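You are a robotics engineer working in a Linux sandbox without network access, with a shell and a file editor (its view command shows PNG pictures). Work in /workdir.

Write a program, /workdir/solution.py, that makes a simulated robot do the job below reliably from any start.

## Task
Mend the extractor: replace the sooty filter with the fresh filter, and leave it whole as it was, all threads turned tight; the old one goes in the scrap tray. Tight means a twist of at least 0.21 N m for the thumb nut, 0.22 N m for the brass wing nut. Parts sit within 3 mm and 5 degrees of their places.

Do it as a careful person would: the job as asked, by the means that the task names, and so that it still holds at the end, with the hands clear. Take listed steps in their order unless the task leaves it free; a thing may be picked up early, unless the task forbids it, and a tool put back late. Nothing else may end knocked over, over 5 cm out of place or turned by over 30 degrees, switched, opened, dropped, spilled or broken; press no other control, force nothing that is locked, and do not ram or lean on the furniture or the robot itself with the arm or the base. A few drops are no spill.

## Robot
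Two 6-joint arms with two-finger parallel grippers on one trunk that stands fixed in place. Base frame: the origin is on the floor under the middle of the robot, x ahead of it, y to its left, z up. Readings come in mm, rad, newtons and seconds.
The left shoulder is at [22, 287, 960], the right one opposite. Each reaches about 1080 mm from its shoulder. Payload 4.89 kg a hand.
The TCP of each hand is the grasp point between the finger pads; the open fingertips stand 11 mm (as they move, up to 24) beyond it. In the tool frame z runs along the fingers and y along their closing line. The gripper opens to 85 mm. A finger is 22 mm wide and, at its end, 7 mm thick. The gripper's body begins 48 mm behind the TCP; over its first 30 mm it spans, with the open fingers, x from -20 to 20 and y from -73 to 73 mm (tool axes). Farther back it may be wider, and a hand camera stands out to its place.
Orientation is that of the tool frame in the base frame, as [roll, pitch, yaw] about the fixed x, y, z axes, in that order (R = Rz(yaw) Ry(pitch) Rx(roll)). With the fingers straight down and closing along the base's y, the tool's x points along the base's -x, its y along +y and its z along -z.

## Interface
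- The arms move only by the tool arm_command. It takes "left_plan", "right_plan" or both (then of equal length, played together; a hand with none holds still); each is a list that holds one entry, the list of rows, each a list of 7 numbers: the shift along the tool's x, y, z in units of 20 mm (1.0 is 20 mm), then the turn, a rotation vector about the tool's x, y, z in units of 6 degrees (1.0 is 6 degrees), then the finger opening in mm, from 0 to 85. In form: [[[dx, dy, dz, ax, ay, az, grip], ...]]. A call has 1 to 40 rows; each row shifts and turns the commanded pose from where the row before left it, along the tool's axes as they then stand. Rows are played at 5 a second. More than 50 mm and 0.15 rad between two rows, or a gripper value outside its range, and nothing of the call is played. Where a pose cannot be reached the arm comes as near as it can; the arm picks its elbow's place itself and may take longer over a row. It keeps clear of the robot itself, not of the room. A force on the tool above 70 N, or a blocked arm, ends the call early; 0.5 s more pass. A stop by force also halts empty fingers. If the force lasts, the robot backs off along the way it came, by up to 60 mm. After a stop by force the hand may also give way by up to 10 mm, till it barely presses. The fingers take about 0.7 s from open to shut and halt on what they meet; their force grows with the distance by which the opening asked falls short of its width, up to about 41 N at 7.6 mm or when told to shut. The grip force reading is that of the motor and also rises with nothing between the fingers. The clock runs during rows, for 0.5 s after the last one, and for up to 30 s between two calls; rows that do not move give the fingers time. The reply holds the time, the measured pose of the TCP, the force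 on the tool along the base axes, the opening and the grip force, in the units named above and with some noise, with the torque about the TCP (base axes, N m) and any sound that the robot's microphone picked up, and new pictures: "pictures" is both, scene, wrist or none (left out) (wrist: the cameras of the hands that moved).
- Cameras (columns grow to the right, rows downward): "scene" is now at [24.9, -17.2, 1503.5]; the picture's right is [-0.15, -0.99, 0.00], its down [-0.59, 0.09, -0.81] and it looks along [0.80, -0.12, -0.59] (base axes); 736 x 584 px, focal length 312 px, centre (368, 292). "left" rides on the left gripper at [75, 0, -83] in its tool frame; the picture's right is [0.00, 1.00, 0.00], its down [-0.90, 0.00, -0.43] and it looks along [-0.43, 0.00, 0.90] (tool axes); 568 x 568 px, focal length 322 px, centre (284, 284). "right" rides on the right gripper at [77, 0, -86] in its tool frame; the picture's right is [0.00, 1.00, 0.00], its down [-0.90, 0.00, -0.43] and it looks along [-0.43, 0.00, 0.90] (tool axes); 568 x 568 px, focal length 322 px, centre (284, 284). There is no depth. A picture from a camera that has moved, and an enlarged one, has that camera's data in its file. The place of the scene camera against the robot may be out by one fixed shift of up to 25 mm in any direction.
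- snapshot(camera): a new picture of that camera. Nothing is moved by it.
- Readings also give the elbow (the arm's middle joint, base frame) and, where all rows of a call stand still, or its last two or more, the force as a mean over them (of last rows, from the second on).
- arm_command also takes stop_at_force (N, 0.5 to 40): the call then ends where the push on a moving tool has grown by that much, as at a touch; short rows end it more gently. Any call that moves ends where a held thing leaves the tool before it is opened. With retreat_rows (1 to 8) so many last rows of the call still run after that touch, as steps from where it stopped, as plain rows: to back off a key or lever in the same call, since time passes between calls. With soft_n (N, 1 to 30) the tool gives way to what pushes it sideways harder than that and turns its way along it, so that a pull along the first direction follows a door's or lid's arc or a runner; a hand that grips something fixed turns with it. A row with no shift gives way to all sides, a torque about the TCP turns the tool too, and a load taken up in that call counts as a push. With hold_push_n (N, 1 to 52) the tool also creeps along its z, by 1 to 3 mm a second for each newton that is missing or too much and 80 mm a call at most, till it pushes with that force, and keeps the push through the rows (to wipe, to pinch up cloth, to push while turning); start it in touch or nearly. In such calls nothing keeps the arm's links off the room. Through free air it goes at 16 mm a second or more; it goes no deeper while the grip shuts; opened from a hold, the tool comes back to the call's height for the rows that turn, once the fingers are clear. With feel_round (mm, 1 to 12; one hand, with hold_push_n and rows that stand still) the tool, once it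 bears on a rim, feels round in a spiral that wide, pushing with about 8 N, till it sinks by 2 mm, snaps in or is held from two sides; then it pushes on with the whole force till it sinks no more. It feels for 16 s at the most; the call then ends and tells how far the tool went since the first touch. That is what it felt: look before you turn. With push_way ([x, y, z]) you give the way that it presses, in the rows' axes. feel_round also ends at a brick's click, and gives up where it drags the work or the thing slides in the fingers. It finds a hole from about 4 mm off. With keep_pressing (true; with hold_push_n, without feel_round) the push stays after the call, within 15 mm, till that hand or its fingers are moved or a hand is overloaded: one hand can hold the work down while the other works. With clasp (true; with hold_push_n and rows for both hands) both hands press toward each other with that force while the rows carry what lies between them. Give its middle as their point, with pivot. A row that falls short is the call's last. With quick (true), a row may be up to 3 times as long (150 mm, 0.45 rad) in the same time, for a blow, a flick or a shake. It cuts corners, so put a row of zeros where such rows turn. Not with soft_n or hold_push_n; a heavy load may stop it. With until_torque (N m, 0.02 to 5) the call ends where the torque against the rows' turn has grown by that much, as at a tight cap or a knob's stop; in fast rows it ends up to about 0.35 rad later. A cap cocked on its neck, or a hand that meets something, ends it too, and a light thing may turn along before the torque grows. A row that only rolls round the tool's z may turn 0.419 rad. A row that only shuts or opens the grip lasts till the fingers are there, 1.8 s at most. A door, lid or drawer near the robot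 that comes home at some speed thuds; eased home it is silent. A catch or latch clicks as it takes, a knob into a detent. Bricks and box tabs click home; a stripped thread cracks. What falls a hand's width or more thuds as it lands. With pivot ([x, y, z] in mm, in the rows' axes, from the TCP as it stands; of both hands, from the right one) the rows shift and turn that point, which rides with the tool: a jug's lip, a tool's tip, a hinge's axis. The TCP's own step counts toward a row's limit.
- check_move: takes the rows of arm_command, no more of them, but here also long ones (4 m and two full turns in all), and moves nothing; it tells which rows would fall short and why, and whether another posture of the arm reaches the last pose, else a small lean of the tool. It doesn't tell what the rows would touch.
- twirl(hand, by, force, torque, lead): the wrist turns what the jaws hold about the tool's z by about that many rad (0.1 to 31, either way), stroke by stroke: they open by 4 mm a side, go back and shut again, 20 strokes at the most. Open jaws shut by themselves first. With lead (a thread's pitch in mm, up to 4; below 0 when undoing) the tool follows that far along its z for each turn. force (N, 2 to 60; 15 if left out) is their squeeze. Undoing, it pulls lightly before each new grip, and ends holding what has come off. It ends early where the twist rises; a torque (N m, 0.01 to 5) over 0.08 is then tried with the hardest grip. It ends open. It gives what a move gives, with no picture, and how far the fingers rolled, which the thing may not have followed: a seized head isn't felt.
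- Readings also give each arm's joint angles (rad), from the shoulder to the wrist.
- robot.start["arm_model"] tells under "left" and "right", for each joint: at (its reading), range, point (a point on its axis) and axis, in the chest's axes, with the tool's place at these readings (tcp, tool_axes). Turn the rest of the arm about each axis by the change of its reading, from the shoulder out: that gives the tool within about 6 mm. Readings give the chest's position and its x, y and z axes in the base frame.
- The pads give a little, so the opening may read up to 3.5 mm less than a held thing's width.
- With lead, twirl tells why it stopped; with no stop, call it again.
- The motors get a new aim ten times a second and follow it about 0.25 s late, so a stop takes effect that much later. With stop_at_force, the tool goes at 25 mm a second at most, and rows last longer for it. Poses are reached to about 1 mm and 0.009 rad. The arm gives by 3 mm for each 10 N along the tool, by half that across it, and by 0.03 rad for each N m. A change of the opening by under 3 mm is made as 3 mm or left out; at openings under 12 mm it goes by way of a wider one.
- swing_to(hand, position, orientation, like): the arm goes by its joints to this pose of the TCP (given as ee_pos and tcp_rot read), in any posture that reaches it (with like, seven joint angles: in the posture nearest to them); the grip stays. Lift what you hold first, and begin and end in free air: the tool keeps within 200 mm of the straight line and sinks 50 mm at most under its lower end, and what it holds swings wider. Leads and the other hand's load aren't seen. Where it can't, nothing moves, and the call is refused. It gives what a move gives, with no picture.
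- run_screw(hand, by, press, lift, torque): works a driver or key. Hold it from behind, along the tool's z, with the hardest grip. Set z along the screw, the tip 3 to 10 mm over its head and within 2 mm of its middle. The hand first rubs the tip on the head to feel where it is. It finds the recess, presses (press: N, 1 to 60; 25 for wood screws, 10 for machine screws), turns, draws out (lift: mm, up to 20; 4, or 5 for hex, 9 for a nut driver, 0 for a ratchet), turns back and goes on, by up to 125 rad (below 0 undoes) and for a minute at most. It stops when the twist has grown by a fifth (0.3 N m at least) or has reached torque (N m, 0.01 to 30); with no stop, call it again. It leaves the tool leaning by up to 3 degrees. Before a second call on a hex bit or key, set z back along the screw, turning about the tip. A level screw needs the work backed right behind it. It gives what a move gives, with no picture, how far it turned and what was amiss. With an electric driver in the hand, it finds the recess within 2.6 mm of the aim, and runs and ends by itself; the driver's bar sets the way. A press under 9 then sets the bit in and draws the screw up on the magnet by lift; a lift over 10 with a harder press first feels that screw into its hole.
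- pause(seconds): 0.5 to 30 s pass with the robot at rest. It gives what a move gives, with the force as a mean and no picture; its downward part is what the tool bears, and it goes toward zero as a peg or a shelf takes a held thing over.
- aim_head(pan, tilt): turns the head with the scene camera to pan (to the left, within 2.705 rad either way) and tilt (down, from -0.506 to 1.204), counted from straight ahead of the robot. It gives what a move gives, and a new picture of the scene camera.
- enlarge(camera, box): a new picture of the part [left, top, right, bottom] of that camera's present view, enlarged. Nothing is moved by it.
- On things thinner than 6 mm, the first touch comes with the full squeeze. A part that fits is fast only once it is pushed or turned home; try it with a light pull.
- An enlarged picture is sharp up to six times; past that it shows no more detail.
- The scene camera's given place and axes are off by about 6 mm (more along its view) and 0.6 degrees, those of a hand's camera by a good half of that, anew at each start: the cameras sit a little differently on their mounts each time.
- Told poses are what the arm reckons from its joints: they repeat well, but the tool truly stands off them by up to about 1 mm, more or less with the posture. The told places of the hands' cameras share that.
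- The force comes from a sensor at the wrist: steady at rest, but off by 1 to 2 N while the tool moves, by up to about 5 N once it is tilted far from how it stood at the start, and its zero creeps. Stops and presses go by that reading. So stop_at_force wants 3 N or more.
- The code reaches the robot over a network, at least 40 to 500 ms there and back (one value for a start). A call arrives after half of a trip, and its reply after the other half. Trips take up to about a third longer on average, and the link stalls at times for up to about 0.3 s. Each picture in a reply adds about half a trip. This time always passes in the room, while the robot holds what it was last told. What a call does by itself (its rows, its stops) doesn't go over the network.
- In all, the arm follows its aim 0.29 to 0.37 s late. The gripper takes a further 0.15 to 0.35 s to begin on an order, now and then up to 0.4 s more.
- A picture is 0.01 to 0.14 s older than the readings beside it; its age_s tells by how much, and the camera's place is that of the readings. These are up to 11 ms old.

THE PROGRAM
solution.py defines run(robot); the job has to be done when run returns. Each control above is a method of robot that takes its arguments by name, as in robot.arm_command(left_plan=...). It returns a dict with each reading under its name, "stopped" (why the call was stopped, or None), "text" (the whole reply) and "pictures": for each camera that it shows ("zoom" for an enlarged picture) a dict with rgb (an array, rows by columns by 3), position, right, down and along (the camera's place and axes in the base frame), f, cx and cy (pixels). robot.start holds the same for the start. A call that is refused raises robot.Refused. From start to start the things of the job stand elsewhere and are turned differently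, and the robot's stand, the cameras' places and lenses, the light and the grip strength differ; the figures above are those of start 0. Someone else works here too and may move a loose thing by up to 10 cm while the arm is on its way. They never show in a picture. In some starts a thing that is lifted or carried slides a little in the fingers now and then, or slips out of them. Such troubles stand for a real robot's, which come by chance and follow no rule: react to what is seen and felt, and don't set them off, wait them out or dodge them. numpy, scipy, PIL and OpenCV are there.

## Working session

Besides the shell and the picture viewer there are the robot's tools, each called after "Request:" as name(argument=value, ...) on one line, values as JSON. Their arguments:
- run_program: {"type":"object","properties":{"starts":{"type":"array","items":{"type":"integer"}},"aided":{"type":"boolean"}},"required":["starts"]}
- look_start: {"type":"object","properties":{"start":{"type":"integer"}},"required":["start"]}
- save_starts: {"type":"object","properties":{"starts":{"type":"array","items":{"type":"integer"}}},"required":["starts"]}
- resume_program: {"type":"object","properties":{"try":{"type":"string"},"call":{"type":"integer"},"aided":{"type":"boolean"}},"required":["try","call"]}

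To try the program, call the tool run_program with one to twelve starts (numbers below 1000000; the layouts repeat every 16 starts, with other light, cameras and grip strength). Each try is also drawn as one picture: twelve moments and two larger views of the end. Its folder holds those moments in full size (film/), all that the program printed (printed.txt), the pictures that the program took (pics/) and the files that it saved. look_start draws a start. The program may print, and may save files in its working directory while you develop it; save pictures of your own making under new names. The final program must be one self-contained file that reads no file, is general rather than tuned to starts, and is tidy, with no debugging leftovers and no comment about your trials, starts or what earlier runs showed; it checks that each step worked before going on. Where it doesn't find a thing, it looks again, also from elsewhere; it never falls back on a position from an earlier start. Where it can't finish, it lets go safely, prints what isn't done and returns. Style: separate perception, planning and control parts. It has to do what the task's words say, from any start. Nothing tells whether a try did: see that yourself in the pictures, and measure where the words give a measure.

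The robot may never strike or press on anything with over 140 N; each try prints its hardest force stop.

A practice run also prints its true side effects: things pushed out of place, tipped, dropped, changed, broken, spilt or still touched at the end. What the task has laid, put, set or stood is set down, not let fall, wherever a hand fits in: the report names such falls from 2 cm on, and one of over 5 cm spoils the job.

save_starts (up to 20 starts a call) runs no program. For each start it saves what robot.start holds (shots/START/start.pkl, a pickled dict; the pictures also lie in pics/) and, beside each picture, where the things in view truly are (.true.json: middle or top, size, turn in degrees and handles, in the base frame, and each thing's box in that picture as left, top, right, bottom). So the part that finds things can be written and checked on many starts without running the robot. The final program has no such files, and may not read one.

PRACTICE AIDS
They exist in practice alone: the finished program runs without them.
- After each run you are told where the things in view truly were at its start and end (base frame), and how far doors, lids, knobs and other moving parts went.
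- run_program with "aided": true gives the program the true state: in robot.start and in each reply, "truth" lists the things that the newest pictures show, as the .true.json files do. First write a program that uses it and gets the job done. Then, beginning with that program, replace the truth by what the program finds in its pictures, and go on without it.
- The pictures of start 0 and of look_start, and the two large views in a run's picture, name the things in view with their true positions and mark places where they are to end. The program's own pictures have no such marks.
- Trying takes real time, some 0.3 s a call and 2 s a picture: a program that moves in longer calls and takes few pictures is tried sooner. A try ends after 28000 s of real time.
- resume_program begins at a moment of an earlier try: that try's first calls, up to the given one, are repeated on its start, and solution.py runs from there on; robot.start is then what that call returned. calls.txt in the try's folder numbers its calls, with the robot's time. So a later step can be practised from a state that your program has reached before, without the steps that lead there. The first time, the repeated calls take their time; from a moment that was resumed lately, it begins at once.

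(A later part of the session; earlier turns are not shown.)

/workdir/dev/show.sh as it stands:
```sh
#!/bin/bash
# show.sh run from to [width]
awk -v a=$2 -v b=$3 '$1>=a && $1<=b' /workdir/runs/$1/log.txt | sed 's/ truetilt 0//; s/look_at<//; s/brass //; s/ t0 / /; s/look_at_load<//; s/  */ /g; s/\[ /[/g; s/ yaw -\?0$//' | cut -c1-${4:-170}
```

```bash
cd /workdir; cat src/p3_planning*
```

```text
# =============================================================================
# Planning
# =============================================================================

SIDES = {'left': 1, 'right': -1}
UPPER_ARM, FOREARM, WRIST_LINK, HAND_LENGTH, WRIST_OFFSET, LINK_RADIUS = 425, 392, 100, 242, 134, 60
BACK_OFF = 50
CRUISE = FILTER_HEIGHT + 20  # over the bench, where someone may have moved things
LEANS = np.array([0, 8, 15, 22, 30, -20, -30, -42, -55, -63]) * DEG


def tool_axes(head, lean=0.0):
    """Fingers down, the camera towards `head`, and the hand leaning by `lean` to the camera's side."""
    return turn(Z, head) @ np.diag([1.0, -1.0, -1.0]) @ turn(Y, -lean)


def head_of(tool):
    return np.arctan2(tool[0, 1], -tool[1, 1])


def arm_base(side):
    return np.array([60.0, 420.0 * SIDES[side], 960.0])


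def home(side, load=None):
    """Where a hand rests, with its load upright."""
    axes = load.pose[:3, :3].T if load else tool_axes(0)
    return pose((350, 450 * SIDES[side], 1260), turn(Z, np.pi - head_of(axes)) @ axes)


def backed(tool, distance=BACK_OFF):
    return tool @ pose(-distance * Z)


def grip_on(kind, lean):
    """The tool's pose in the frame of a held part, with the camera over the part's x axis.

    The more the hand leans, the farther the pads' lowest corner must reach past the part's axis.
    """
    axes, low_side = tool_axes(0, lean), 1 if lean >= 0 else -1
    corner = (low_side * np.interp(abs(lean) / DEG, (0, 15, 30, 63), (11, 10.5, 4.5, -3.5)), 0, kind.floor)
    return pose(corner - axes @ (11 * low_side, 0, fingertip(kind.width)), axes)


def postures(side, tools, least_bend=0.3):
    """For tool poses: how awkward the arm is there (infinite out of reach), and points along its links."""
    along = tools[:, :3, 2]
    wrist = tools[:, :3, 3] - HAND_LENGTH * along - arm_base(side)
    far = np.maximum(np.hypot(wrist[:, 0], wrist[:, 1]), WRIST_OFFSET)
    azimuth = np.arctan2(wrist[:, 1], wrist[:, 0]) + SIDES[side] * np.arcsin(WRIST_OFFSET / far)
    out = np.c_[np.cos(azimuth), np.sin(azimuth), 0 * azimuth]
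    normal = np.cross(Z, out)
    across = np.cross(along, normal)
    sine = np.linalg.norm(across, axis=1)
    across /= np.maximum(sine, 1e-9)[:, None]
    joint = wrist - WRIST_LINK * across
    ahead, up = np.sum(joint * out, 1), joint[:, 2]
    bend = np.arccos(np.clip((ahead ** 2 + up ** 2 - UPPER_ARM ** 2 - FOREARM ** 2) / (2 * UPPER_ARM * FOREARM), -1, 1))
    shoulder = np.arctan2(ahead, up) - np.arctan2(FOREARM * np.sin(bend), UPPER_ARM + FOREARM * np.cos(bend))
    roll = np.arccos(np.clip(-np.sum(across * tools[:, :3, 0], 1), -1, 1))
    reachable = (far > 230) & (bend > least_bend) & (bend < 2.6) & (sine > 0.3) & (roll < 3.0 - least_bend / 4)
    elbow = UPPER_ARM * (np.sin(shoulder)[:, None] * out + np.cos(shoulder)[:, None] * Z)
    forearm_end = joint + SIDES[side] * WRIST_OFFSET * normal
    links = [wrist, joint] + [forearm_end + share * (elbow - forearm_end) for share in (0, 0.2, 0.4, 0.6, 0.8, 1)]
    strain = 0.3 * roll + 1.5 * np.maximum(0.8 - bend, 0)
    return np.where(reachable, strain, np.inf), np.stack(links, 1) + arm_base(side)


def tip_weights(points, opening):
    """At a grip the fingertips may come six times nearer to things than the rest of the hand."""
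    return np.where(points[:, 2] > fingertip(opening) - 14, 6.0, 1.0)


def clearances(bodies, side, tools, opening, limit, load=None, gripping=False, least_bend=0.3):
    """For tool poses the least gap, up to a limit, between the arm and the bodies; minus infinity out of reach."""
    strain, links = postures(side, tools, least_bend)
    gaps, inside = np.full(len(tools), -np.inf), np.isfinite(strain)
    points = hand_shape(opening).skin
    weights = tip_weights(points, opening) if gripping else np.ones(len(points))
    if load:
        points = np.vstack([points, apply(load.pose, load.shape.skin)])
        weights = np.r_[weights, np.ones(len(load.shape.skin))]
    bodies = [*bodies, Body(RESTING_HAND, home(next(other for other in SIDES if other != side)))]
    if inside.any():
        points = tools[inside, :3].transpose(1, 0, 2) @ np.c_[points, np.ones(len(points))].T
        hand_gaps = reduce(np.minimum, (body.nearness(points, limit) for body in bodies)) * weights
        link_gaps = reduce(np.minimum, (body.distance(links[inside]) for body in bodies)) - LINK_RADIUS
        gaps[inside] = np.minimum(hand_gaps.min(1), link_gaps.min(1))
    return gaps


def line(start, end, step=30.0, turn_step=0.12, long_way=False):
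    """Tool poses in even steps after `start` up to `end`."""
    heads = head_of(start), head_of(end)
    swing = wrap(heads[1] - heads[0])
    swing -= long_way * 2 * np.pi * np.sign(swing)
    first, last = (turn(Z, -head) @ T[:3, :3] for head, T in zip(heads, (start, end)))
    lean = Rotation.from_matrix(last @ first.T).as_rotvec()
    count = int(max(gap_between(start, end) / step, np.linalg.norm(lean + swing * Z) / turn_step)) + 1
    return [pose(start[:3, 3] + share * (end[:3, 3] - start[:3, 3]),
                 turn(Z, heads[0] + share * swing) @ turn(lean, share) @ first)
            for share in np.arange(1, count + 1) / count]


def plan_route(world, side, start, end, opening, load=None):
    """Tool poses that lead from start to end, clear of all things: straight, or up, across and down."""
    def over(T, height):
        ways = [way * (1, 1, 0) for way in (arm_base(side) - place_of(T), place_of(T) - place_of(world.housing.pose))]
        inward, outward = (way / max(np.linalg.norm(way), 1) for way in ways)
        return [shifted(T, (height - T[2, 3]) * Z + pull) for pull in (0, 70 * inward, 160 * inward, 40 * outward)]

    def gaps_at(tools):
        return clearances(bodies, side, np.array(tools), opening, 22, load, least_bend=0.12)

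    def is_clear(first, last, long_way, margin):
        key = (first.tobytes(), last.tobytes(), long_way)
        if key not in checked:
            tools = np.array(line(first, last, 15, 0.06, long_way))
            checked[key] = tools, gaps_at(tools) if np.isfinite(postures(side, tools, 0.12)[0]).all() else -np.inf
        tools, gaps = checked[key]
        eased = [gap - 2 + (margin - 6) / 100 * np.linalg.norm(tools[:, :3, 3] - T[:3, 3], axis=1)
                 for T, gap in zip((start, end), end_gaps)]
        return np.all(gaps >= np.minimum(margin, np.minimum(*eased)))

    bodies, checked = world.obstacles(), {}
    end_gaps = np.maximum(gaps_at([start, end]), 0)
    carried = np.vstack([hand_shape(opening).skin] + ([apply(load.pose, load.shape.skin)] if load else []))
    cruise = world.bench_height + CRUISE - min((carried @ T[2, :3]).min() for T in (start, end))
    low, top = sorted((start[2, 3], end[2, 3]))
    routes = [[start, end]] if low > cruise or gap_between(start, end) < 30 else []
    routes += [[start, *corners, end] for height in max(top, cruise) + np.array([0, 40, 80, 130, 190, 260])
               for corners in itertools.product(over(start, height), over(end, height))]
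    routes.sort(key=lambda corners: sum(map(gap_between, corners, corners[1:])))
    for margin, long_way, corners in itertools.product((20, 8), (False, True), routes):
        legs = [(a, b, long_way and k == len(corners) // 2 - 1) for k, (a, b) in enumerate(zip(corners, corners[1:]))]
        if all(is_clear(*leg, margin) for leg in legs):
            return [T for a, b, long in legs for T in line(a, b, long_way=long) + [b]]
    raise NoWay(f'the {side} hand has no clear way')


def viewpoints(world, side, place, distance):
    """Tool poses that show a place to the hand's camera, easiest first."""
    seen_at = np.array([76, 0, -84]) + distance * turn(Y, -20 * DEG)[:, 2]
    options = [(head, lean) for lean in np.array([0, 15, 30]) * DEG for head in np.arange(12) * np.pi / 6]
    tools = np.array([pose(place, tool_axes(*option)) @ pose(-seen_at) for option in options])
    cost = postures(side, tools)[0] + np.abs(options)[:, 1]
    clear = clearances(world.obstacles(), side, tools, 85, 30) >= 30
    return [tools[k] for k in np.argsort(cost) if clear[k]]


def lift_of(world, part, part_pose):
    """How far a part is raised from a pose before it travels; one that lies may swing down as it rises."""
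    free = part.kind.rise if world.is_over_seat(part, part_pose) else 30
    return free + 12 + (1.2 if tilt_of(part_pose) > 80 * DEG else 0.1) * part.shape.size


def best_tool(world, side, part, tools, costs, lift, further_cost=lambda tool: 0, bound=np.inf):
    """The cost and index of the best tool pose at which a part can be gripped, let go and lifted."""
    bodies, best = world.obstacles(but=part), (bound, None)
    lifted = tools + (pose(lift * Z) - np.eye(4))
    usable = np.abs(tools[:, 2, 1]) < 0.3
    points = hand_shape(round(part.width)).skin
    heights = tools[usable, 2, :3] @ points.T + tools[usable, 2, 3:] - world.bench_height
    usable[usable] = (heights * tip_weights(points, round(part.width))).min(1) >= 4
    costs = np.where(usable, costs, np.inf) + np.max([postures(side, T)[0] for T in (tools, backed(tools), lifted)], 0)
    for k in np.argsort(costs)[:150]:
        if costs[k] >= best[0] - 0.2:
            break
        gap = np.inf
        for poses, opening in (([backed(tools[k], distance) for distance in (0, BACK_OFF / 2, BACK_OFF)], part.opening),
                               ([tools[k], (tools[k] + lifted[k]) / 2, lifted[k]], round(part.width))):
            if gap >= 4:
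                gap = min(gap, 12, *clearances(bodies, side, np.array(poses), opening, 12, gripping=True))
        if gap >= 4:
            best = min(best, (costs[k] + (12 - gap) / 16 + further_cost(tools[k]), k), key=lambda option: option[0])
    return best


@dataclass
class Goals:
    """Poses in which a part may be left, with a cost for each."""
    poses: np.ndarray
    costs: np.ndarray

    def without(self, shunned):
        """The goals that are unlike all the shunned poses."""
        keep = np.ones(len(self.costs), bool)
        for T in shunned:
            keep &= (np.abs(self.poses - T)[:, :3] > (0.3, 0.3, 0.3, 50)).any((1, 2))
        return Goals(self.poses[keep], self.costs[keep])


def all_round(T, count=24):
    return [T @ upright((0, 0, 0), angle) for angle in np.arange(count) * 2 * np.pi / count]


def seat_goals(world, part):
    seat = world.seat_of(part)
    poses = np.array(all_round(seat, {COWL_KIND: 1, WING_KIND: 72}.get(part.kind, 24)))
    if part.kind is not WING_KIND:
        return Goals(poses, np.zeros(len(poses)))
    window = plan_window(world, replace(part, pose=seat, raised=0), -1)
    holds = np.array([min(map(window.hold, yaw_of(T) - SEATING)) for T in poses])
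    return Goals(poses[holds > -5 * DEG], -5 * np.minimum(holds[holds > -5 * DEG], 20 * DEG))


def tray_goals(world):
    return Goals(np.array(all_round(shifted(world.tray.pose, TRAY_FLOOR * Z))), np.zeros(24))


def attitudes(part):
    """How a part may be left on the bench, with costs: upright, or if it has tipped over, as little tilted as may be."""
    if not part.is_tipped:
        return [(np.eye(4), 0)]
    now = tilt_of(part.pose) / DEG
    rolls = np.arange(12) * np.pi / 6 if now > 160 else [np.arctan2(part.pose[2, 1], -part.pose[2, 0])]
    yaw = 0 if part.shape.size < 60 else -rolls[0]
    tilts = [(tilt, tilt / 40) for tilt in part.kind.tumble.tilts if tilt < now - 25] + [(now, 6)]
    return [(upright((0, 0, 0), yaw) @ part.shape.resting(tilt * DEG, roll), cost) for tilt, cost in tilts for roll in rolls]


def parking_goals(world, part, reserved=()):
    """Places on the bare bench, well away from its edge and from other things."""
    frame, shape = world.bench.frame, part.shape
    foot = shape.skin[shape.skin[:, 2] < 12]
    foot = foot[::max(1, len(foot) // 40)] * (1, 1, 0) + 8 * Z
    places = disc(420, 20)
    places = places[(places[:, 1] < -70) & (world.bench.room_at(apply(frame, places)) > 30)]
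    large, found = shape.size > 60, []
    for yaw in np.array([-45, 0, 45, 90]) * DEG if large else (0,):
        points = apply(frame, places[:, None] + foot @ turn(Z, yaw).T)
        room = world.bench.room_at(points).min(1)
        gaps = np.array([body.distance(points).min(1) for body in [*world.things(but=part), *world.zones(), *reserved]])
        from_filter = np.linalg.norm(apply(frame, places) - place_of(world.new_filter.pose), axis=1)
        cost = (np.linalg.norm(places, axis=1) / 600 - np.minimum(room, 55) / 40 - np.minimum(gaps.min(0), 70) / 40
                - np.minimum(from_filter, 300 if large else 150) / 100)
        found += [(cost[k], frame @ upright(places[k], yaw)) for k in np.flatnonzero((room > 10) & (gaps.min(0) > 12))]
    found = sorted(found, key=lambda option: option[0])[:40]
    if not found:
        raise Trouble(f'there is no room on the bench for the {part.name}')
    spots = [(T, cost) for cost, spot in found for T in all_round(spot, 2 if large else 12)]
    options = [(T @ attitude, cost + extra) for attitude, extra in attitudes(part) for T, cost in spots]
    return Goals(*map(np.array, zip(*options)))


def plan_placing(world, side, part, in_hand, goals):
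    """The cost of the best goal for a part that is held so, and that goal or None."""
    if not len(goals.poses):
        return np.inf, None
    tools = pose(2 * Z) @ goals.poses @ inverse(in_hand)
    cost, k = best_tool(world, side, part, tools, goals.costs - goals.costs.min(), lift_of(world, part, goals.poses[0]))
    return cost, None if k is None else goals.poses[k]


def grips(world, part):
    """Tool poses round a part, each with its lean."""
    if not part.is_tipped:
        turns = np.array([-12, 0, 12, 168, 180, 192] if part.kind is WING_KIND else range(0, 360, 15)) * DEG
        return [(part.pose @ upright((0, 0, 0), angle) @ grip_on(part.kind, lean), lean) for lean in LEANS for angle in turns]
    turns = np.arange(0, 360, 30 if tilt_of(part.pose) > 160 * DEG else 180) * DEG
    heading = np.arctan2(part.pose[1, 0], part.pose[0, 0]) if len(turns) > 2 else np.arctan2(part.pose[1, 2], part.pose[0, 2])
    waist, floor, found = apply(part.pose, part.kind.tumble.waist * Z), max(part.bottom, world.bench_height) + 1.5, []
    for angle, lean in itertools.product(turns, LEANS):
        axes = tool_axes(heading + angle, lean)
        tip = waist + 9 * axes[:, 2]
        tip[2] = max(tip[2], floor + 11 * abs(np.sin(lean)))
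        found.append((pose(tip - fingertip(part.width) * axes[:, 2], axes), lean))
    return found


def plan_grasp(world, part, goals):
    """The side and the tool pose with which a part is best taken to one of the goals, or None."""
    def cost_of_placing(side, tool):
        if clearances([part], side, tool[None], part.opening, 4, gripping=True)[0] < 4:
            return np.inf
        return plan_placing(world, side, part, inverse(tool) @ part.pose, goals)[0]

    tools, leans = map(np.array, zip(*grips(world, part)))
    best, bound = None, np.inf
    for side in SIDES:
        bound, k = best_tool(world, side, part, tools, 1.5 * np.abs(leans), lift_of(world, part, part.pose),
                             partial(cost_of_placing, side), bound)
        best = best if k is None else (side, tools[k])
    return best


# How far a wing nut's wings lead the fingers' closing line: with the pads flat on the hub they
# have play between two angles; held by their tips they take a twist that grows with the lead.
HUB_DRIVE, HUB_PLAY = 68 * DEG, 110 * DEG
TIP_LEAST, TIP_FIRM, TIP_MOST = -14 * DEG, 15 * DEG, 35 * DEG
SEATING = np.array([5, 35]) * DEG  # a wing nut comes tight within this range past its whole turns


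@dataclass
class Window:
    """The range of headings in which a hand can turn a nut. `way` is 1 to undo it and -1 to do it up."""
    side: str
    grip: np.ndarray
    way: int
    start: float
    width: float
    entry: float = 0.0

    def tool(self, place, angle):
        """The tool's pose on a nut, at an angle from the window's start."""
        return upright(place, self.start + self.way * angle) @ self.grip

    def wing_angle(self, yaw):
        return (self.way * (yaw - self.start - np.pi / 2) - TIP_LEAST) % np.pi + TIP_LEAST

    def hold(self, yaw):
        """How well (above 0) the hand can put a firm twist on wings that stand so."""
        angle = self.wing_angle(yaw)
        return max(min(a - TIP_FIRM, HUB_DRIVE + self.width - 6 * DEG - a) for a in (angle, angle + np.pi))

    def stroke(self, yaw, near_seat):
        """First and last angle of the next stroke on a wing nut, and where its wings will then be."""
        angle = self.wing_angle(yaw)
        if near_seat and angle + np.pi < HUB_DRIVE + self.width - 10 * DEG:
            angle += np.pi
        elif angle > HUB_PLAY + self.width - 8 * DEG:
            angle -= np.pi
        if angle >= TIP_MOST:
            first, last = min(max(angle - HUB_PLAY, 0), self.width), self.width
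            lead = max(angle - first, HUB_DRIVE)
        else:
            first = 0 if near_seat else max(angle - 10 * DEG, 0)
            lead = angle - first
            last = min(self.width, 28 * DEG) if near_seat and lead < 4 * DEG else self.width
        return first, last, yaw + self.way * (last + lead - angle)


def longest_run(flags):
    """Start and length of the longest run of true flags round a circle."""
    best, length = (0, 0), 0
    for k, flag in enumerate(np.r_[flags, flags]):
        length = length + 1 if flag else 0
        best = max(best, (k + 1 - length, min(length, len(flags))), key=lambda run: run[1])
    return best


def plan_window(world, nut, way, firm_yaws=()):
    """The best window in which to turn a nut; a wing nut should take a firm twist at the given yaws."""
    bodies, step = world.obstacles(but=nut), 2 * DEG
    seat = place_of(nut.pose) * (1, 1, 0) + world.seat_of(nut)[2, 3] * Z
    enough = 114 * DEG if nut.kind is WING_KIND else np.pi
    best, best_worth = None, -np.inf
    for lean, side in itertools.product(sorted(LEANS, key=abs), SIDES):
        if enough - 0.3 * abs(lean) < best_worth:
            continue
        grip = grip_on(nut.kind, lean)
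        tools = np.array(all_round(pose(seat), 180)) @ grip
        strain = postures(side, tools + (pose((nut.kind.lead + 4) * Z) - np.eye(4)), 0.22)[0]
        usable = np.isfinite(strain)
        for opening in (nut.kind.opening, round(nut.kind.width)):
            usable[usable] = clearances(bodies, side, tools[usable], opening, 3, gripping=True, least_bend=0.22) >= 3
        first, count = longest_run(usable)
        kept = min(count, round(enough / step) + 1)
        if kept < 20:
            continue
        run = min(((k + np.arange(kept)) % 180 for k in range(first, first + count - kept + 1)),
                  key=lambda indices: strain[indices].max())[::way]
        window = Window(side, grip, way, run[0] * step, (kept - 1) * step)
        hold = min((window.hold(yaw) for yaw in firm_yaws), default=1)
        worth = (window.width - 0.3 * abs(lean) - 0.1 * strain[run].max()
                 + 3 * min(hold - 8 * DEG, 0) + 8 * min(window.width - 60 * DEG, 0))
        if worth > best_worth:
            off_middle = np.abs(np.arange(kept) - kept / 2) * step
            _, k = best_tool(world, side, nut, tools[run], off_middle, lift_of(world, nut, nut.pose))
            if k is not None:
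                best, best_worth, window.entry = window, worth, k * step
    if best is None:
        raise Trouble(f'no hand can turn the {nut.name}')
    return best
```

```bash
cd /workdir; cat src/p4_control*
```

```text
# =============================================================================
# Control
# =============================================================================

class Arm:
    """One arm: its readings, its camera, what it holds, and its motions."""

    def __init__(self, robot, side):
        self.robot, self.side = robot, side
        self.opening = self.last_opening = 85
        self.part = self.load = None
        self.note(robot.start)
        self.aim = self.pose
        self.camera = Camera(robot, self)

    def note(self, reply):
        def reading(name):
            return np.array(reply[f'{self.side}_{name}'], float)

        self.pose = pose(reading('ee_pos'), Rotation.from_euler('xyz', reading('tcp_rot')).as_matrix())
        self.force = reading('mean force' if f'{self.side}_mean force' in reply else 'wrist_force')
        self.torque, self.width = reading('torque'), float(reading('grip_width'))

    def play(self, poses, opening=None, **options):
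        """Pass through poses, one to a row. Returns why the robot stopped early, or None."""
        self.opening = self.opening if opening is None else opening
        self.last_opening = self.opening or self.last_opening
        for first in range(0, len(poses), 40):
            rows = []
            for T in poses[first:first + 40]:
                step = inverse(self.aim) @ T
                shift = step[:3, 3].round(1)
                rows.append([*shift / 20, *Rotation.from_matrix(step[:3, :3]).as_rotvec() / (6 * DEG), self.opening])
                self.aim = pose(apply(self.aim, shift), T[:3, :3])
            reply = self.robot.arm_command(**{f'{self.side}_plan': [np.array(rows).tolist()]}, **options)
            self.note(reply)
            if reply['stopped'] or 'short' in reply['text'] or 'feel_round' in options:
                self.aim = self.pose
            if self.part and self.width < self.part.kind.width - 6:
                part = self.let_go_of('lost')
                raise Trouble(f'the {part.name} slipped out of the fingers')
            if reply['stopped']:
                return reply['stopped']
        return None

    def follow(self, poses, opening=None, **options):
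        """Play poses from where the unloaded tool truly is, and come to rest."""
        self.aim = self.pose
        return self.play(poses + poses[-1:], opening, **options)

    def move(self, target, step=30.0, **options):
        return self.follow(line(self.pose, target, step), **options)

    def grip(self, opening):
        self.play([self.aim] * 3, opening)

    def take(self, part, part_pose):
        self.part, self.load = part, Body(part.shape, inverse(self.pose) @ part_pose)
        part.state = 'held'

    def let_go_of(self, state):
        part = self.part
        part.pose, part.state = self.pose @ self.load.pose, state
        self.part = self.load = None
        return part

    def lower(self, tool, catch, depth):
        """Go down till a touch, slowly from the height `catch` over a pose to `depth` below it. Returns the height."""
        if self.pose[2, 3] < tool[2, 3] + catch + 8 or not self.move(shifted(tool, (catch + 5) * Z), 5, stop_at_force=8):
            if not self.move(shifted(tool, -depth * Z), 2, stop_at_force=4):
                return -np.inf
        return self.pose[2, 3] - tool[2, 3]

    def feel_in(self, width):
        """Press a held part down and feel round till it sinks over its pins."""
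        self.play([self.aim] * 2, hold_push_n=6, feel_round=width, push_way=(-self.pose[2, :3]).tolist())


class Turner:
    """Turns a nut stroke by stroke, with a hand that stands round it with open fingers."""

    def __init__(self, world, arm, nut, window):
        self.world, self.arm, self.nut, self.window = world, arm, nut, window
        self.pivot, self.angle = place_of(nut.pose)[:2], window.entry
        self.pace = np.interp(abs(window.grip[2, 0]), (0.3, 0.8), (1, 0.35))  # a leaning hand swings wide
        self.idle_readings, self.resists = [], False
        self.expected_yaw, self.stalls = yaw_of(nut.pose), -1

    def tool(self, angle, climb=0.0):
        deeper = min(self.nut.raised, 2)
        return self.window.tool((*self.pivot, self.nut.pose[2, 3] + climb - deeper), angle)

    def swing(self, angle, step, opening, rest=0, **options):
        """Turn the hand to an angle. Returns whether that was cut short."""
        count = int(abs(angle - self.angle) / step) + 1
        climb = 0 if opening else self.window.way * (angle - self.angle) * PITCH / (2 * np.pi)
        poses = [self.tool(self.angle + share * (angle - self.angle), share * climb)
                 for share in np.arange(1 if opening or self.arm.opening == 0 else 0, count + 1) / count]
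        stopped = self.arm.play(poses + poses[-1:] * rest, opening, **options)
        turned = self.window.way * (head_of(self.arm.pose) - self.window.start) - angle
        self.angle = angle + wrap(turned + np.pi / 2) - np.pi / 2 if stopped else angle
        if stopped and not any(word in stopped for word in ('left the tool', 'twist', 'torque')):
            raise Trouble(f'the hand met something beside the {self.nut.name}')
        return bool(stopped)

    def reading(self):
        return np.array([self.arm.force, self.arm.torque]) @ self.arm.pose[:3, :3]

    def effort(self):
        """The force on the hand, and the twist that it puts on the nut."""
        force, torque = (self.reading() - np.mean(self.idle_readings[-6:], 0)) @ self.arm.pose[:3, :3].T
        lever = (place_of(self.arm.pose) - (*self.pivot, 0)) / 1000
        return force, -self.window.way * (torque + np.cross(lever, force))[2]

    def count(self, angle):
        """Note that the nut has turned by an angle."""
        nut = self.nut
        raised = np.clip(nut.raised + angle * PITCH / (2 * np.pi), 0, nut.kind.lead)
        nut.pose, nut.raised = shifted(swung(nut.pose, place_of(nut.pose), angle), (raised - nut.raised) * Z), raised

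    def look_at_wings(self):
        seen = look_at(self.arm.camera, self.nut, self.world.things(but=self.nut), 6)
        yaw = self.expected_yaw + (0 if seen is None else wrap(yaw_of(seen) - self.expected_yaw, np.pi))
        turned = wrap(yaw - yaw_of(self.nut.pose))
        self.count(turned)
        self.stalls = self.stalls + 1 if self.window.way * turned < 5 * DEG else 0

    def centre_on_thread(self, first):
        """Shift the pivot the way that eases the sideways force after a stroke, but not so far as to drag the work."""
        along, later = (turn(Z, self.window.start + self.window.way * angle)[:2, 0] for angle in (first, self.angle))
        strain = 4.0 * (np.eye(2) - np.outer(later, along))
        step = np.linalg.solve(strain.T @ strain + 16 * np.eye(2), strain.T @ self.effort()[0][:2])
        offset = self.pivot + np.clip(step, -0.7, 0.7) - self.nut.pose[:2, 3]
        self.pivot = self.nut.pose[:2, 3] + offset / max(np.linalg.norm(offset) / 1.5, 1)

    def open_and_swing(self, angle):
        if self.arm.opening == 0:
            self.arm.play([self.tool(self.angle)] * 3, self.nut.kind.opening)
        self.swing(angle, 22 * DEG * self.pace, self.nut.kind.opening, quick=True)

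    def stroke(self, drive):
        """Open, go back, shut, and turn by `drive`, which is given the stroke's last angle."""
        arm, kind = self.arm, self.nut.kind
        arm.play([self.tool(self.angle)] * 3, kind.opening)
        self.idle_readings.append(self.reading())
        if gap_between(arm.aim, arm.pose) > 1.2:
            arm.aim = arm.pose
        first, last = 0, self.window.width
        if kind is WING_KIND:
            self.look_at_wings()
            near_seat = self.nut.raised < (0.6 if self.window.way < 0 else 0.1)
            first, last, self.expected_yaw = self.window.stroke(yaw_of(self.nut.pose), near_seat)
        self.open_and_swing(first)
        drive(last)
        if arm.width < 2:
            raise Trouble(f'the grip on the {self.nut.name} failed')
        if kind is WING_KIND:
            self.expected_yaw -= self.window.way * (last - self.angle)
        else:
            self.count(self.window.way * (self.angle - first))
        if self.angle == last and abs(self.effort()[1]) < 0.15:
            self.centre_on_thread(first)

    def spin(self, last):
        """Turn at one go; when doing the nut up, only till it resists."""
        options = {'until_torque': 0.2} if self.window.way < 0 else {}
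        self.resists = self.swing(last, 8 * DEG * self.pace, 0, 3, **options) or self.effort()[1] > 0.15

    def nip(self, last):
        """Turn in small steps till the nut bears a firm twist, and note the most that it bore."""
        self.swing(self.angle, DEG, 0, 3)
        twists = []
        while self.nut.twist < self.nut.kind.firm and self.angle < last:
            self.swing(min(self.angle + 4 * DEG, last), 5 * DEG, 0)
            twists.append(self.effort()[1])
            self.nut.twist = max(self.nut.twist, sum(twists[-3:]) / 3)

    def comes_off(self):
        """Pull lightly; a nut that is off its thread stays in the hand, and is lifted clear."""
        arm, nut, tool = self.arm, self.nut, self.tool(self.angle)
        if arm.play([shifted(tool, z * Z) for z in (1, 2, 3, 4, 5, 6, 8, 10, 12)], stop_at_force=4.5):
            arm.play(line(arm.aim, tool, 2))
            return False
        arm.take(nut, arm.pose @ inverse(tool) @ upright((*self.pivot, nut.pose[2, 3]), self.expected_yaw))
        arm.play([self.tool(self.angle + share * (self.window.entry - self.angle), 12 + 10 * share)
                  for share in np.linspace(0, 1, 16)])
        return True

    def stroke_limit(self):
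        return int(10 * 2 * np.pi / (0.7 * self.window.width))

    def undo(self):
        nut = self.nut
        for _ in range(self.stroke_limit()):
            self.stroke(self.spin)
            on_hub = abs(self.arm.width - nut.kind.width) < 3
            if on_hub and nut.raised > nut.kind.lead - 0.3 and self.comes_off():
                return
            if self.stalls > 2:
                break
        raise Trouble(f'the {nut.name} does not come off')

    def do_up(self):
        nut, hard_strokes = self.nut, 0
        for _ in range(self.stroke_limit()):
            self.stroke(self.nip if nut.raised < (2.5 if self.resists else 0.5) else self.spin)
            hard_strokes += nut.twist > 0.2
            if nut.twist >= nut.kind.firm or hard_strokes > 4 or self.stalls > 3:
                break
        if nut.twist < nut.kind.tight + 0.05:
            raise Trouble(f'the {nut.name} does not come tight')


class Hands:
    """What the two arms can do with the things of the world."""

    def __init__(self, robot):
        self.arms = {side: Arm(robot, side) for side in SIDES}
        self.scene = Camera(robot)
        self.world = None

    def holder_of(self, part):
        return next((arm for arm in self.arms.values() if arm.part is part), None)

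    def travel(self, arm, target, opening=None):
        for other in self.arms.values():
            if other is not arm and gap_between(target, home(arm.side)) > 1:
                self.rest(other)
        width = round(max(arm.width, opening or 0))
        route = plan_route(self.world, arm.side, arm.pose, target, min(width, 85), arm.load)
        if arm.follow(route, opening) or gap_between(arm.pose, target) > 12:
            raise Trouble(f'the {arm.side} hand was held up on its way')

    def rest(self, arm):
        if gap_between(arm.pose, home(arm.side)) > 20:
            self.travel(arm, home(arm.side, arm.load))

    def in_sight(self, arm, but):
        """The known things that may hide another from a hand's camera."""
        return self.world.things(but) + ([Body(arm.load.shape, arm.pose @ arm.load.pose)] if arm.load else [])

    def vantages(self, arm, place, radius):
        """Yield one hand's camera after another that shows the surroundings of a place."""
        if not arm.part:
            yield arm.camera
        lookers = sorted((other for other in self.arms.values() if not other.part), key=lambda other: other is not arm)
        around = [turn(Z, angle)[:, 0] for angle in np.arange(5) * 0.4 * np.pi]
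        for count, spot in enumerate([place] + [place + 0.6 * radius * way for way in around]):
            for looker in lookers:
                tools = viewpoints(self.world, looker.side, spot, 340)
                if tools:
                    self.travel(looker, tools[count % min(3, len(tools))], 85)
                    yield looker.camera
                    break

    def find(self, body, arm, radius, name):
        """Where a standing thing is, within a radius of its last known place."""
        world, sought, riders = self.world, body, []
        if body is world.housing:
            riders = world.mounted_parts
            sought = Body(CLOSED_EXTRACTOR if world.cowl in riders else HOUSING, body.pose)
        for camera in self.vantages(arm, body.middle, radius):
            found = hunt(camera, sought, [other for other in world.things(but=body) if other not in riders], radius)
            if found is not None:
                return found
        raise Trouble(f'the {name} is nowhere to be seen')

    def locate(self, part, arm):
        """Find a part that has gone astray near where it was last: on its pins, or wherever it has fallen."""
        world = self.world
        for camera in self.vantages(arm, np.append(part.middle[:2], world.bench_height + DECK / 2), 200):
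            others = self.in_sight(arm, but=part)
            seen = look_at_seat(camera, part, world.seat_of(part), others) if world.is_over_seat(part, part.pose) else None
            if seen is None:
                seen = hunt_fallen(camera, part, world.bench_height, others, 200)
            if seen is not None:
                part.pose = seen
                part.state = 'fallen' if part.is_tipped or part.bottom > world.bench_height + TRAY_FLOOR / 2 else 'loose'
                return
        raise Trouble(f'the {part.name} is nowhere to be seen')

    def confirm(self, body, arm, name):
        """Look at a thing from where the hand is. False if it is not where it was thought to be."""
        world = self.world
        found = look_at(arm.camera, body, self.in_sight(arm, but=body))
        agrees = found is not None and body.agrees_with(found)
        if body in world.mounted_parts and not agrees:
            self.confirm(world.housing, arm, 'housing')
        elif found is None and body in world.parts:
            body.state = 'lost'
            self.locate(body, arm)
        elif found is None:
            found = self.find(body, arm, 130, name)
        if body is world.housing:
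            world.move_housing(found)
        elif found is not None:
            body.pose = found
        return agrees

    def approach(self, arm, part, grip):
        """Bring open fingers round a part, as seen now. False if the part is not where it was thought to be."""
        self.travel(arm, backed(part.pose @ grip), part.opening)
        if not self.confirm(part, arm, part.name):
            return False
        arm.move(backed(part.pose @ grip, 30), 10)
        if arm.move(part.pose @ grip, 4, stop_at_force=5):
            raise Trouble(f'the fingers met something at the {part.name}')
        seen = look_at(arm.camera, part, self.world.things(but=part), 6)
        if seen is None or gap_between(seen, part.pose) > (15 if part.may_roll else 4):
            self.draw_back(arm)
            return False
        part.pose = seen
        return True

    def draw_back(self, arm):
        arm.move(backed(arm.pose), 12)

    def pick(self, part, goals):
        """Take a part in a grip that suits the goals, and lift it free. Returns the arm, or None if no grip suits."""
        world = self.world
        for _ in range(5):
            plan = plan_grasp(world, part, goals())
            if plan is None:
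                return None
            arm, grip = self.arms[plan[0]], inverse(part.pose) @ plan[1]
            if self.approach(arm, part, grip):
                break
        else:
            raise Trouble(f'the {part.name} is not found again where it was seen')
        arm.move(part.pose @ grip, 4)
        arm.grip(0)
        if not part.kind.width - 4 < arm.width < part.width + 4:
            raise Trouble(f'the grip on the {part.name} failed')
        state, tool = part.state, arm.aim
        arm.take(part, arm.pose @ inverse(grip))
        if arm.play(line(tool, shifted(tool, lift_of(world, part, part.pose) * Z), 5), stop_at_force=14):
            arm.move(tool, 4, stop_at_force=8)
            arm.let_go_of('screwed' if part.kind.tight and world.is_over_seat(part, part.pose) else state)
            raise Trouble(f'the {part.name} sticks')
        if part.is_tipped:
            self.check_load(arm)
        return arm

    def check_load(self, arm):
        """See how the held part sits now. False if it has slid; a small change may as well be an error of sight."""
        is_unwieldy = arm.part.is_tipped and arm.part.kind is COWL_KIND
        seen = look_at_load(arm.camera, arm.load, (100 if is_unwieldy else 20) * DEG)
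        if seen is None:
            return True
        change = place_of(seen) - place_of(arm.load.pose)
        is_small = np.linalg.norm(change) < 3 and tilt_of(inverse(arm.load.pose) @ seen) < 3 * DEG
        arm.load = Body(arm.load.shape, shifted(seen, -change / 2) if is_small else seen)
        return is_small

    def hover(self, arm, goals, target=None):
        """Carry the held part over a goal, which lies in or on the target if one is given. Returns the goal."""
        cut_off = []
        for _ in range(8):
            _, goal = plan_placing(self.world, arm.side, arm.part, arm.load.pose, goals().without(cut_off))
            if goal is None:
                raise Trouble(f'the {arm.side} hand cannot bring the {arm.part.name} to its place')
            above = pose(lift_of(self.world, arm.part, goal) * Z)
            try:
                self.travel(arm, above @ goal @ inverse(arm.load.pose))
            except NoWay:
                cut_off.append(goal)
                continue
            if not self.check_load(arm):
                continue
            if target:
                on_target = inverse(target.pose) @ goal
                if not self.confirm(target, arm, f'place for the {arm.part.name}'):
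                    continue
                goal = target.pose @ on_target
            arm.move(above @ goal @ inverse(arm.load.pose), 10)
            return goal
        raise Trouble(f'the place for the {arm.part.name} is not found again where it was seen')

    def release(self, arm, state, part_pose):
        opening, part = arm.part.opening, arm.let_go_of(state)
        part.pose = part_pose
        arm.grip(opening)
        self.draw_back(arm)
        if tilt_of(part_pose) > DEG:
            part.state = 'lost'
            return self.locate(part, arm)
        seen = look_at(arm.camera, part, self.world.things(but=part))
        if seen is None or gap_between(seen, part_pose) > 4:
            part.state = 'lost'
            raise Trouble(f'the {part.name} did not stay where it was put')
        part.pose = seen

    def set_down(self, arm, goals, target=None):
        goal, above = self.hover(arm, goals, target), arm.pose
        if abs(arm.lower(goal @ inverse(arm.load.pose), 4, 7)) > 7:
            arm.move(above, 8)
            raise Trouble(f'the {arm.part.name} found no footing')
        self.release(arm, 'loose', goal)

    def put_on(self, arm):
        """Lower the held part over its pin or pins on the extractor, after a last look from just above them."""
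        def tool(height=0.0):
            return shifted(world.housing.pose @ on_housing @ inverse(arm.load.pose), height * Z)

        world, part, kind = self.world, arm.part, arm.part.kind
        on_housing = inverse(world.housing.pose) @ self.hover(arm, partial(seat_goals, world, part))
        top, height, caught = arm.pose[2, 3], np.inf, kind.lead + min((kind.rim - kind.lead) / 2 + 1, 7)
        if top > tool(kind.rim + 20)[2, 3] and not arm.move(tool(kind.rim + 12), 5, stop_at_force=8):
            self.check_load(arm)
        seen = look_at(arm.camera, world.housing, self.in_sight(arm, but=world.housing))
        if seen is not None and arm.pose[2, 3] < tool(kind.rim + 20)[2, 3]:
            world.move_housing(seen)
            arm.move(tool(arm.pose[2, 3] - tool()[2, 3]), 10, stop_at_force=8)
            height = arm.lower(tool(), kind.rim, 5 - kind.lead)
        if min(caught, 8) < height < kind.rim + 6:
            arm.feel_in(6 if kind is COWL_KIND else 4)
            height = arm.pose[2, 3] - tool()[2, 3]
        if not kind.lead - 5 < height < caught:
            arm.move(shifted(arm.pose, (top - arm.pose[2, 3]) * Z), 5)
            if height == np.inf:
                world.move_housing(self.find(world.housing, arm, 130, 'housing'))
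            raise Trouble(f'the {part.name} did not go on')
        part.raised, felt = kind.lead, (arm.pose - tool())[:2, 3]
        self.release(arm, 'seated', shifted(world.housing.pose @ on_housing, (*felt, kind.lead)))

    def turner(self, nut, way):
        """Bring a hand round a nut that sits on its thread."""
        for _ in range(4):
            yaw, firm_yaws = yaw_of(nut.pose), []
            if nut.kind is WING_KIND and nut.raised < 0.5:
                firm_yaws = [yaw, yaw + way * 10 * DEG]
            elif nut.kind is WING_KIND and way < 0:
                firm_yaws = yaw - 2 * np.pi * nut.raised / PITCH - SEATING
            window = plan_window(self.world, nut, way, firm_yaws)
            arm = self.arms[window.side]
            if self.approach(arm, nut, inverse(nut.pose) @ window.tool(place_of(nut.pose), window.entry)):
                nut.state = 'screwed'
                return Turner(self.world, arm, nut, window)
        nut.state = 'lost'
        raise Trouble(f'the {nut.name} is not found on its thread')

    def turn_nut(self, nut, way):
        """Undo a nut and keep it in the hand (way 1), or do it up tight (way -1). Returns the arm."""
        turner = self.turner(nut, way)
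        try:
            turner.undo() if way > 0 else turner.do_up()
        finally:
            if nut.state == 'screwed':
                turner.open_and_swing(turner.window.entry)
                self.draw_back(turner.arm)
        return turner.arm

    def open_and_leave(self, arm):
        arm.grip(arm.last_opening)
        self.draw_back(arm)

    def recover(self):
        """After a failed step: get the empty hands clear, and find what has gone astray."""
        for arm in self.arms.values():
            if not arm.part and gap_between(arm.pose, home(arm.side)) > 20:
                self.open_and_leave(arm)
        for part in self.world.parts:
            if part.state == 'lost':
                self.locate(part, min(self.arms.values(), key=lambda arm: gap_between(arm.pose, part.pose)))
```

```bash
cd /workdir; head -c 29000 src/p5_job*
```

```text
# =============================================================================
# The job
# =============================================================================

USUAL_WORK_PLACE = np.array([680.0, 0.0, 900.0])
ATTEMPTS = 8


class Job:
    def __init__(self, robot):
        self.hands = Hands(robot)
        self.world = None
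        self.reserved = []
        self.troubles = (Trouble, robot.Refused)

    def find_extractor(self):
        """Roughly, with the head camera."""
        scene = self.hands.scene
        for count, angle in enumerate(np.array([0, 0, 35, -35, 70, -70]) * DEG):
            guess = upright(turn(Z, angle) @ USUAL_WORK_PLACE)
            if count:
                scene.aim(place_of(guess))
            found = hunt(scene, Body(CLOSED_EXTRACTOR, guess), [], 400, 50)
            if found is not None:
                faces_robot = found[:2, 1] @ found[:2, 3] > 0
                return found if faces_robot else found @ upright((0, 0, 0), np.pi)
        raise Trouble('the extractor is nowhere to be seen')

    def measure_extractor(self, arm):
        """Closely, with a hand's camera, which is calibrated on the way."""
        world = self.world
        extractor = Body(CLOSED_EXTRACTOR, world.housing.pose)
        for tool in viewpoints(world, arm.side, extractor.middle, 350)[:4]:
            self.hands.travel(arm, tool, 85)
            found = hunt(arm.camera, extractor, [], 60, 20) if arm.camera.calibrate() else None
            if found is not None:
                return world.place_housing(found)
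        raise Trouble(f'the {arm.side} camera does not show the extractor')

    def survey(self):
        hands = self.hands
        for arm in hands.arms.values():
            arm.move(home(arm.side))
        rough = self.find_extractor()
        world = self.world = hands.world = World(rough)
        for arm in hands.arms.values():
            self.measure_extractor(arm)
            hands.rest(arm)
        frame = world.housing.pose
        hands.scene.shift = hands.scene.shift + place_of(frame) - place_of(rough)
        world.bench = Bench(hands.scene.view(place_of(frame), 480), frame)
        tray, world.new_filter.pose = Body(TRAY, frame), frame
        for body, name in ((tray, 'scrap tray'), (world.new_filter, 'fresh filter')):
            found = hunt(hands.scene, body, world.things(), 420)
            body.pose = hands.find(body, hands.arms['left'], 420, name) if found is None else found
            world.tray = tray
        world.new_filter.state = 'loose'
        self.reserved = [Body(COWL, parking_goals(world, world.cowl).poses[0])]

    def get(self, part, goals):
        """Have a part in a hand that can take it to one of the goals; if none can, move it to a better place first."""
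        hands, world = self.hands, self.world
        arm = hands.holder_of(part)
        if not part.is_tipped:
            arm = arm or (hands.turn_nut(part, 1) if part.state == 'screwed' else hands.pick(part, goals))
        if arm and not part.is_tipped and plan_placing(world, arm.side, part, arm.load.pose, goals())[1] is not None:
            return arm
        elsewhere = partial(parking_goals, world, part, [*self.reserved, Body(part.shape, part.pose)])
        arm = arm or hands.pick(part, elsewhere)
        if arm:
            hands.set_down(arm, elsewhere)
        elif part not in world.mounted_parts:
            part.state = 'lost'
        raise Trouble(f'no hand could take the {part.name} straight to its place')

    def park(self, part):
        """Take a part off the extractor and set it on the bench."""
        if part is self.world.cowl:
            self.reserved = []
        if part.state != 'loose':
            goals = partial(parking_goals, self.world, part, self.reserved)
            self.hands.set_down(self.get(part, goals), goals)

    def scrap(self, part):
        is_down = part.state == 'loose' or part.state == 'fallen' and part.is_tipped
        if not (is_down and self.world.is_in_tray(part)):
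            goals = partial(tray_goals, self.world)
            self.hands.set_down(self.get(part, goals), goals, self.world.tray)

    def fit(self, part):
        if part.state not in ('seated', 'screwed'):
            self.hands.put_on(self.get(part, partial(seat_goals, self.world, part)))

    def tighten(self, nut):
        self.fit(nut)
        self.hands.turn_nut(nut, -1)
        print(f'The {nut.name} is tight: it bore {nut.twist:.2f} N m.')

    def plan_steps(self):
        world = self.world
        steps = [(self.park, part) for part in (*world.wing_nuts, world.cowl, world.thumb_nut, world.lid)]
        steps.append((self.scrap, world.old_filter))
        for part in (world.new_filter, world.lid, world.thumb_nut, world.cowl, *world.wing_nuts[::-1]):
            steps.append((self.tighten if part.kind.tight else self.fit, part))
        return steps

    def insist(self, step, part):
        """Do a step; after trouble put things in order and try it again."""
        for attempt in range(1, ATTEMPTS + 1):
            try:
                if attempt > 1:
                    self.hands.recover()
                return step(part)
            except self.troubles as trouble:
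                if attempt == ATTEMPTS:
                    raise
                print(f'Trying again: {trouble}.')

    def leave(self):
        """Set down what is still held, and take both hands away."""
        hands = self.hands
        for arm in hands.arms.values():
            with suppress(*self.troubles):
                if arm.part:
                    hands.set_down(arm, partial(parking_goals, self.world, arm.part))
                elif arm.opening == 0:
                    hands.open_and_leave(arm)
            with suppress(*self.troubles):
                hands.rest(arm)

    def do(self):
        steps = None
        try:
            self.survey()
            steps = self.plan_steps()
            while steps:
                self.insist(*steps[0])
                steps.pop(0)
            print('The filter is replaced and the extractor is closed.')
        except self.troubles as trouble:
            left = ', '.join(f'{step.__name__} the {part.name}' for step, part in steps) if steps else 'the whole job'
            print(f'Stopped: {trouble}. Not done: {left}.')
        if self.world:
            self.leave()


def run(robot):
    Job(robot).do()
```

```bash
cd /workdir; cat dev/hooks.py; cat dev/inject.py; cat dev/ev.sh; ls runs | tail -5
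```

```text
# ---- development hooks (not part of the final program) ----
import time as _time, pickle as _pickle, traceback as _tb, sys as _sys
np.set_printoptions(precision=1, suppress=True, linewidth=200)
_S = dict(clock=0, truth=[], calls=0, pics=0, t0=_time.time())
_NAMES = {id(HOUSING): ('extractor housing', 95.5), id(CLOSED_EXTRACTOR): ('intake cowl', 162), id(COWL): ('intake cowl', 86), id(FILTER): ('filter', 42.5),
          id(LID): ('filter lid', 8), id(THUMB_NUT): ('thumb nut', 9), id(WING_NUT): ('brass wing nut', 10.5), id(TRAY): ('scrap tray', 15)}
_LOG = open('log.txt', 'w')
def _log(*a): print('%6.1f #%d' % (_S['clock'], _S['calls']), *a, file=_LOG, flush=True)
_print = print
def print(*a, **k):
    _print(*a, **k)
    if 'file' not in k: _log('>>>', *a)
def _d(T): return '%s y%.0f t%.0f' % (T[:3, 3].round(1), yaw_of(T) / DEG, tilt_of(T) / DEG)
def _t(T): return '%s h%.0f l%.0f' % (T[:3, 3].round(1), head_of(T) / DEG % 360, np.degrees(np.arcsin(-T[2, 0])))
def _err(shape, T):
    if id(shape) not in _NAMES: return ''
    name, h = _NAMES[id(shape)]
    c = apply(T, (0, 0, h))
    os_ = [o for o in _S['truth'] if o['name'].endswith(name) and 'centre' in o]
    if not os_: return 'no truth'
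    o = min(os_, key=lambda o: np.linalg.norm(o['centre'] - c))
    return 'ERR %s yaw %.0f truetilt %s' % (c - o['centre'], 0 if shape.is_round else wrap(yaw_of(T) - o['yaw'] * DEG, np.pi) / DEG, o['tilt'])
class _Robot:
    def __init__(s, r): s.r = r; s.start = r.start; s.Refused = r.Refused
    def __getattr__(s, name):
        f = getattr(s.r, name)
        def g(**k):
            rep = f(**k); _S['calls'] += 1; _S['clock'] = rep.get('clock', _S['clock'])
            if rep.get('pictures'):
                _S['pics'] += 1
                t = rep.get('truth', []); _S['truth'] = t['things'] if isinstance(t, dict) else t
            for l in rep['text'].split('\n'):
                if 'heard' in l or 'short' in l: _log('   !!', l[:150])
            if rep.get('stopped') and not ('stop_at_force' in k or 'until_torque' in k) or 'left the tool' in str(rep.get('stopped')): _log('   !! stopped', rep['stopped'][:150])
            return rep
        return g
_search = search
def search(shape, guesses, view, radius, doubt, others=()):
    r = _search(shape, guesses, view, radius, doubt, others)
    caller = (_sys._getframe(1).f_code.co_name + '<' + _sys._getframe(2).f_code.co_name).replace('<genexpr><look_at_load', 'load')
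    line_ = '%s %s p%d sup %.2f %s %s' % (caller, _NAMES.get(id(shape), ('pads',))[0], _S['pics'], r.support, _d(r.pose), _err(shape, r.pose))
    if 'wings' in caller: _S['wing'] = 'p%d sup %.2f y%.0f z%.1f %s' % (_S['pics'], r.support, yaw_of(r.pose) / DEG, r.pose[2, 3], _err(shape, r.pose))
    elif caller.startswith('hunt_fallen') and 'point' in _sys._getframe(1).f_locals: _S.setdefault('rests', []).append('%.2f' % r.support)
    elif not caller.startswith('hunt') or 'rough' in _sys._getframe(1).f_locals: _log('  ', line_)
    _S.setdefault('fits', []).append(dict(call=_S['calls'], caller=caller, name=_NAMES.get(id(shape), ('pads',))[0], camera=view.camera, hand=None if view.hand is None else view.hand.pose, guesses=guesses, pose=r.pose, support=r.support,
                                          others=[(_NAMES.get(id(o.shape), ('?',))[0], o.pose) for o in others], truth=_S['truth'], radius=radius, doubt=doubt, width=_S.get('width')))
    return r
def _wrap(cls, name, before=None, after=None):
    f = getattr(cls, name)
    def g(*a, **k):
        if before: before(*a, **k)
        r = f(*a, **k)
        if after: after(r, *a, **k)
        return r
    setattr(cls, name, g)
_wrap(Camera, 'view', lambda s, *a: _S.update(width=s.arm.width if s.arm else None))
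_wrap(Hands, 'travel', None, lambda r, s, arm, T, *a: _log('travel', arm.side, _t(T), 'off %.1f' % gap_between(arm.pose, T)))
_wrap(Arm, 'lower', None, lambda r, s, T, *a: _log('lower -> %.1f' % r, 'lat', (s.pose - T)[:2, 3], 'w', s.width))
_wrap(Arm, 'feel_in', lambda s, *a: _S.update(p=s.pose), lambda r, s, *a: _log('FEEL moved', (s.pose - _S['p'])[:3, 3], 'w', s.width))
def _step(s, step, p):
    _log('===', step.__name__, p.name, 'real %.0f' % (_time.time() - _S['t0']))
_wrap(Job, 'insist', _step)
def _dump(s):
    w = s.world; _S['dumps'] = _S.get('dumps', 0) + 1
    _pickle.dump(dict(housing=w.housing.pose, tray=w.tray.pose, rooms=w.bench.rooms, frame=w.bench.frame, parts=[(p.pose, p.state, p.raised, p.twist) for p in w.parts],
        arms={k: (a.pose, a.opening, a.last_opening, a.part and a.part.name, a.load and a.load.pose, a.camera.mount, a.camera.shift) for k, a in s.arms.items()}, scene=(s.scene.mount, s.scene.shift)), open('state_%d.pkl' % _S['calls'], 'wb'))
_wrap(Job, 'insist', lambda s, *a: _dump(s.hands))
_wrap(Hands, 'recover', _dump)
_wrap(Turner, '__init__', lambda s, w, arm, nut, W: _log('window', W.side, 'start %.0f W %.0f' % (W.start / DEG, W.width / DEG), _t(arm.pose)))
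_wrap(Turner, 'stroke', None, lambda r, s, *a: _log('  stroke h%.1f a%.0f w%.1f' % (s.nut.raised, s.angle / DEG, s.arm.width), 'RES' * int(s.resists), 'F', s.effort()[0], 'tw %.2f' % s.effort()[1], 'piv', s.pivot, 'st', s.stalls, _S.pop('wing', '')))
_wrap(Turner, 'nip', lambda s, *a: _S.update(nips=[]), lambda r, s, *a: _log('    nips', *_S.pop('nips'), '-> %.2f' % s.nut.twist))
_wrap(Turner, 'swing', None, lambda r, s, *a, **k: _S['nips'].append('%.0f:%.0f' % (s.angle / DEG, 100 * s.effort()[1])) if 'nips' in _S else None)
_wrap(Turner, 'comes_off', None, lambda r, s: _log('  pull', r))
def _truth_of(p):
    name = _NAMES[id(p.shape)][0]; c = p.middle
    os_ = [o for o in _S['truth'] if o['name'].endswith(name if p.shape is not FILTER else p.name) and 'centre' in o]
    o = min(os_, key=lambda o: np.linalg.norm(o['centre'] - c), default=None)
    return 'none' if o is None else 'true %s tilt %s' % (np.array(o['centre']) - c, o['tilt'])
_wrap(Hands, 'locate', None, lambda r, s, p, arm: _log('LOCATED', p.name, p.state, 'p%d' % _S['pics'], _d(p.pose), 'ab', apply(inverse(s.world.housing.pose), p.middle).round(), _truth_of(p), *_S.pop('rests', [])))
_run = run
def run(robot):
    try: _run(_Robot(robot))
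    except Exception as e: _tb.print_exc(file=_LOG); print('CRASH', repr(e), _tb.extract_tb(e.__traceback__)[-1][1:3])
    _pickle.dump(_S.get('fits'), open('fits.pkl', 'wb'))
    print('END real %.0f pics %d' % (_time.time() - _S['t0'], _S['pics']))

# let held parts fall on purpose, somewhere on their way
_RNG = np.random.default_rng()
_take = Arm.take
def _take2(s, part, T):
    _take(s, part, T)
    key = (part.name, _S.get('step'))
    s.fall = None
    if key not in _S.setdefault('fell', set()) and _RNG.random() < _CHANCE.get(part.name.split()[-2 if 'nut' in part.name else -1], 0):
        _S['fell'].add(key); s.fall = _RNG.uniform(5, 110) if _RNG.random() < 0.4 else _RNG.uniform(110, 600)
Arm.take = _take2
_play = Arm.play
def _play2(s, poses, opening=None, **o):
    if s.part and getattr(s, 'fall', None) is not None:
        last = s.aim
        for k, T in enumerate(poses):
            s.fall -= gap_between(last, T); last = T
            if s.fall <= 0 or o.get('stop_at_force') == 4 and _RNG.random() < 0.2:
                s.fall = None
                r = _play(s, poses[:k + 1], opening, **o)
                if r: return r
                part = s.let_go_of('lost'); w = s.last_opening
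                _play(s, [s.aim] * 2, min(85, round(s.width) + 12)); s.last_opening = w
                _log('DROPPED', part.name, _d(part.pose), 'ab', apply(inverse(_S['world'].housing.pose), place_of(part.pose)).round())
                raise Trouble('dropped ' + part.name)
    return _play(s, poses, opening, **o)
Arm.play = _play2
_wrap(Job, 'insist', lambda s, step, p: _S.update(step=step.__name__, world=s.world))
print = lambda *a, **k: _print(*a, **k) if 'file' in k or str(a[0])[:3] in ('END', 'CRA', 'Sto') else _log('>>>', *a)
#!/bin/bash
for r in "$@"; do echo "--- $r"; /workdir/dev/show.sh $r 0 9000 165 | grep "DROPPED\|LOCATED\|>>>\|Error" | grep -v "dropped\|is tight\|Stopped" | awk '{k=$3 $4 $5 $6 $7 $8; if(k!=p && k!=q)print; q=p; p=k}' | sed 's/Trying again: //; s/ straight to its place//' | head -${N:-14}; done
040_start17
040_start18
040_start21
040_start25
040_start26
```

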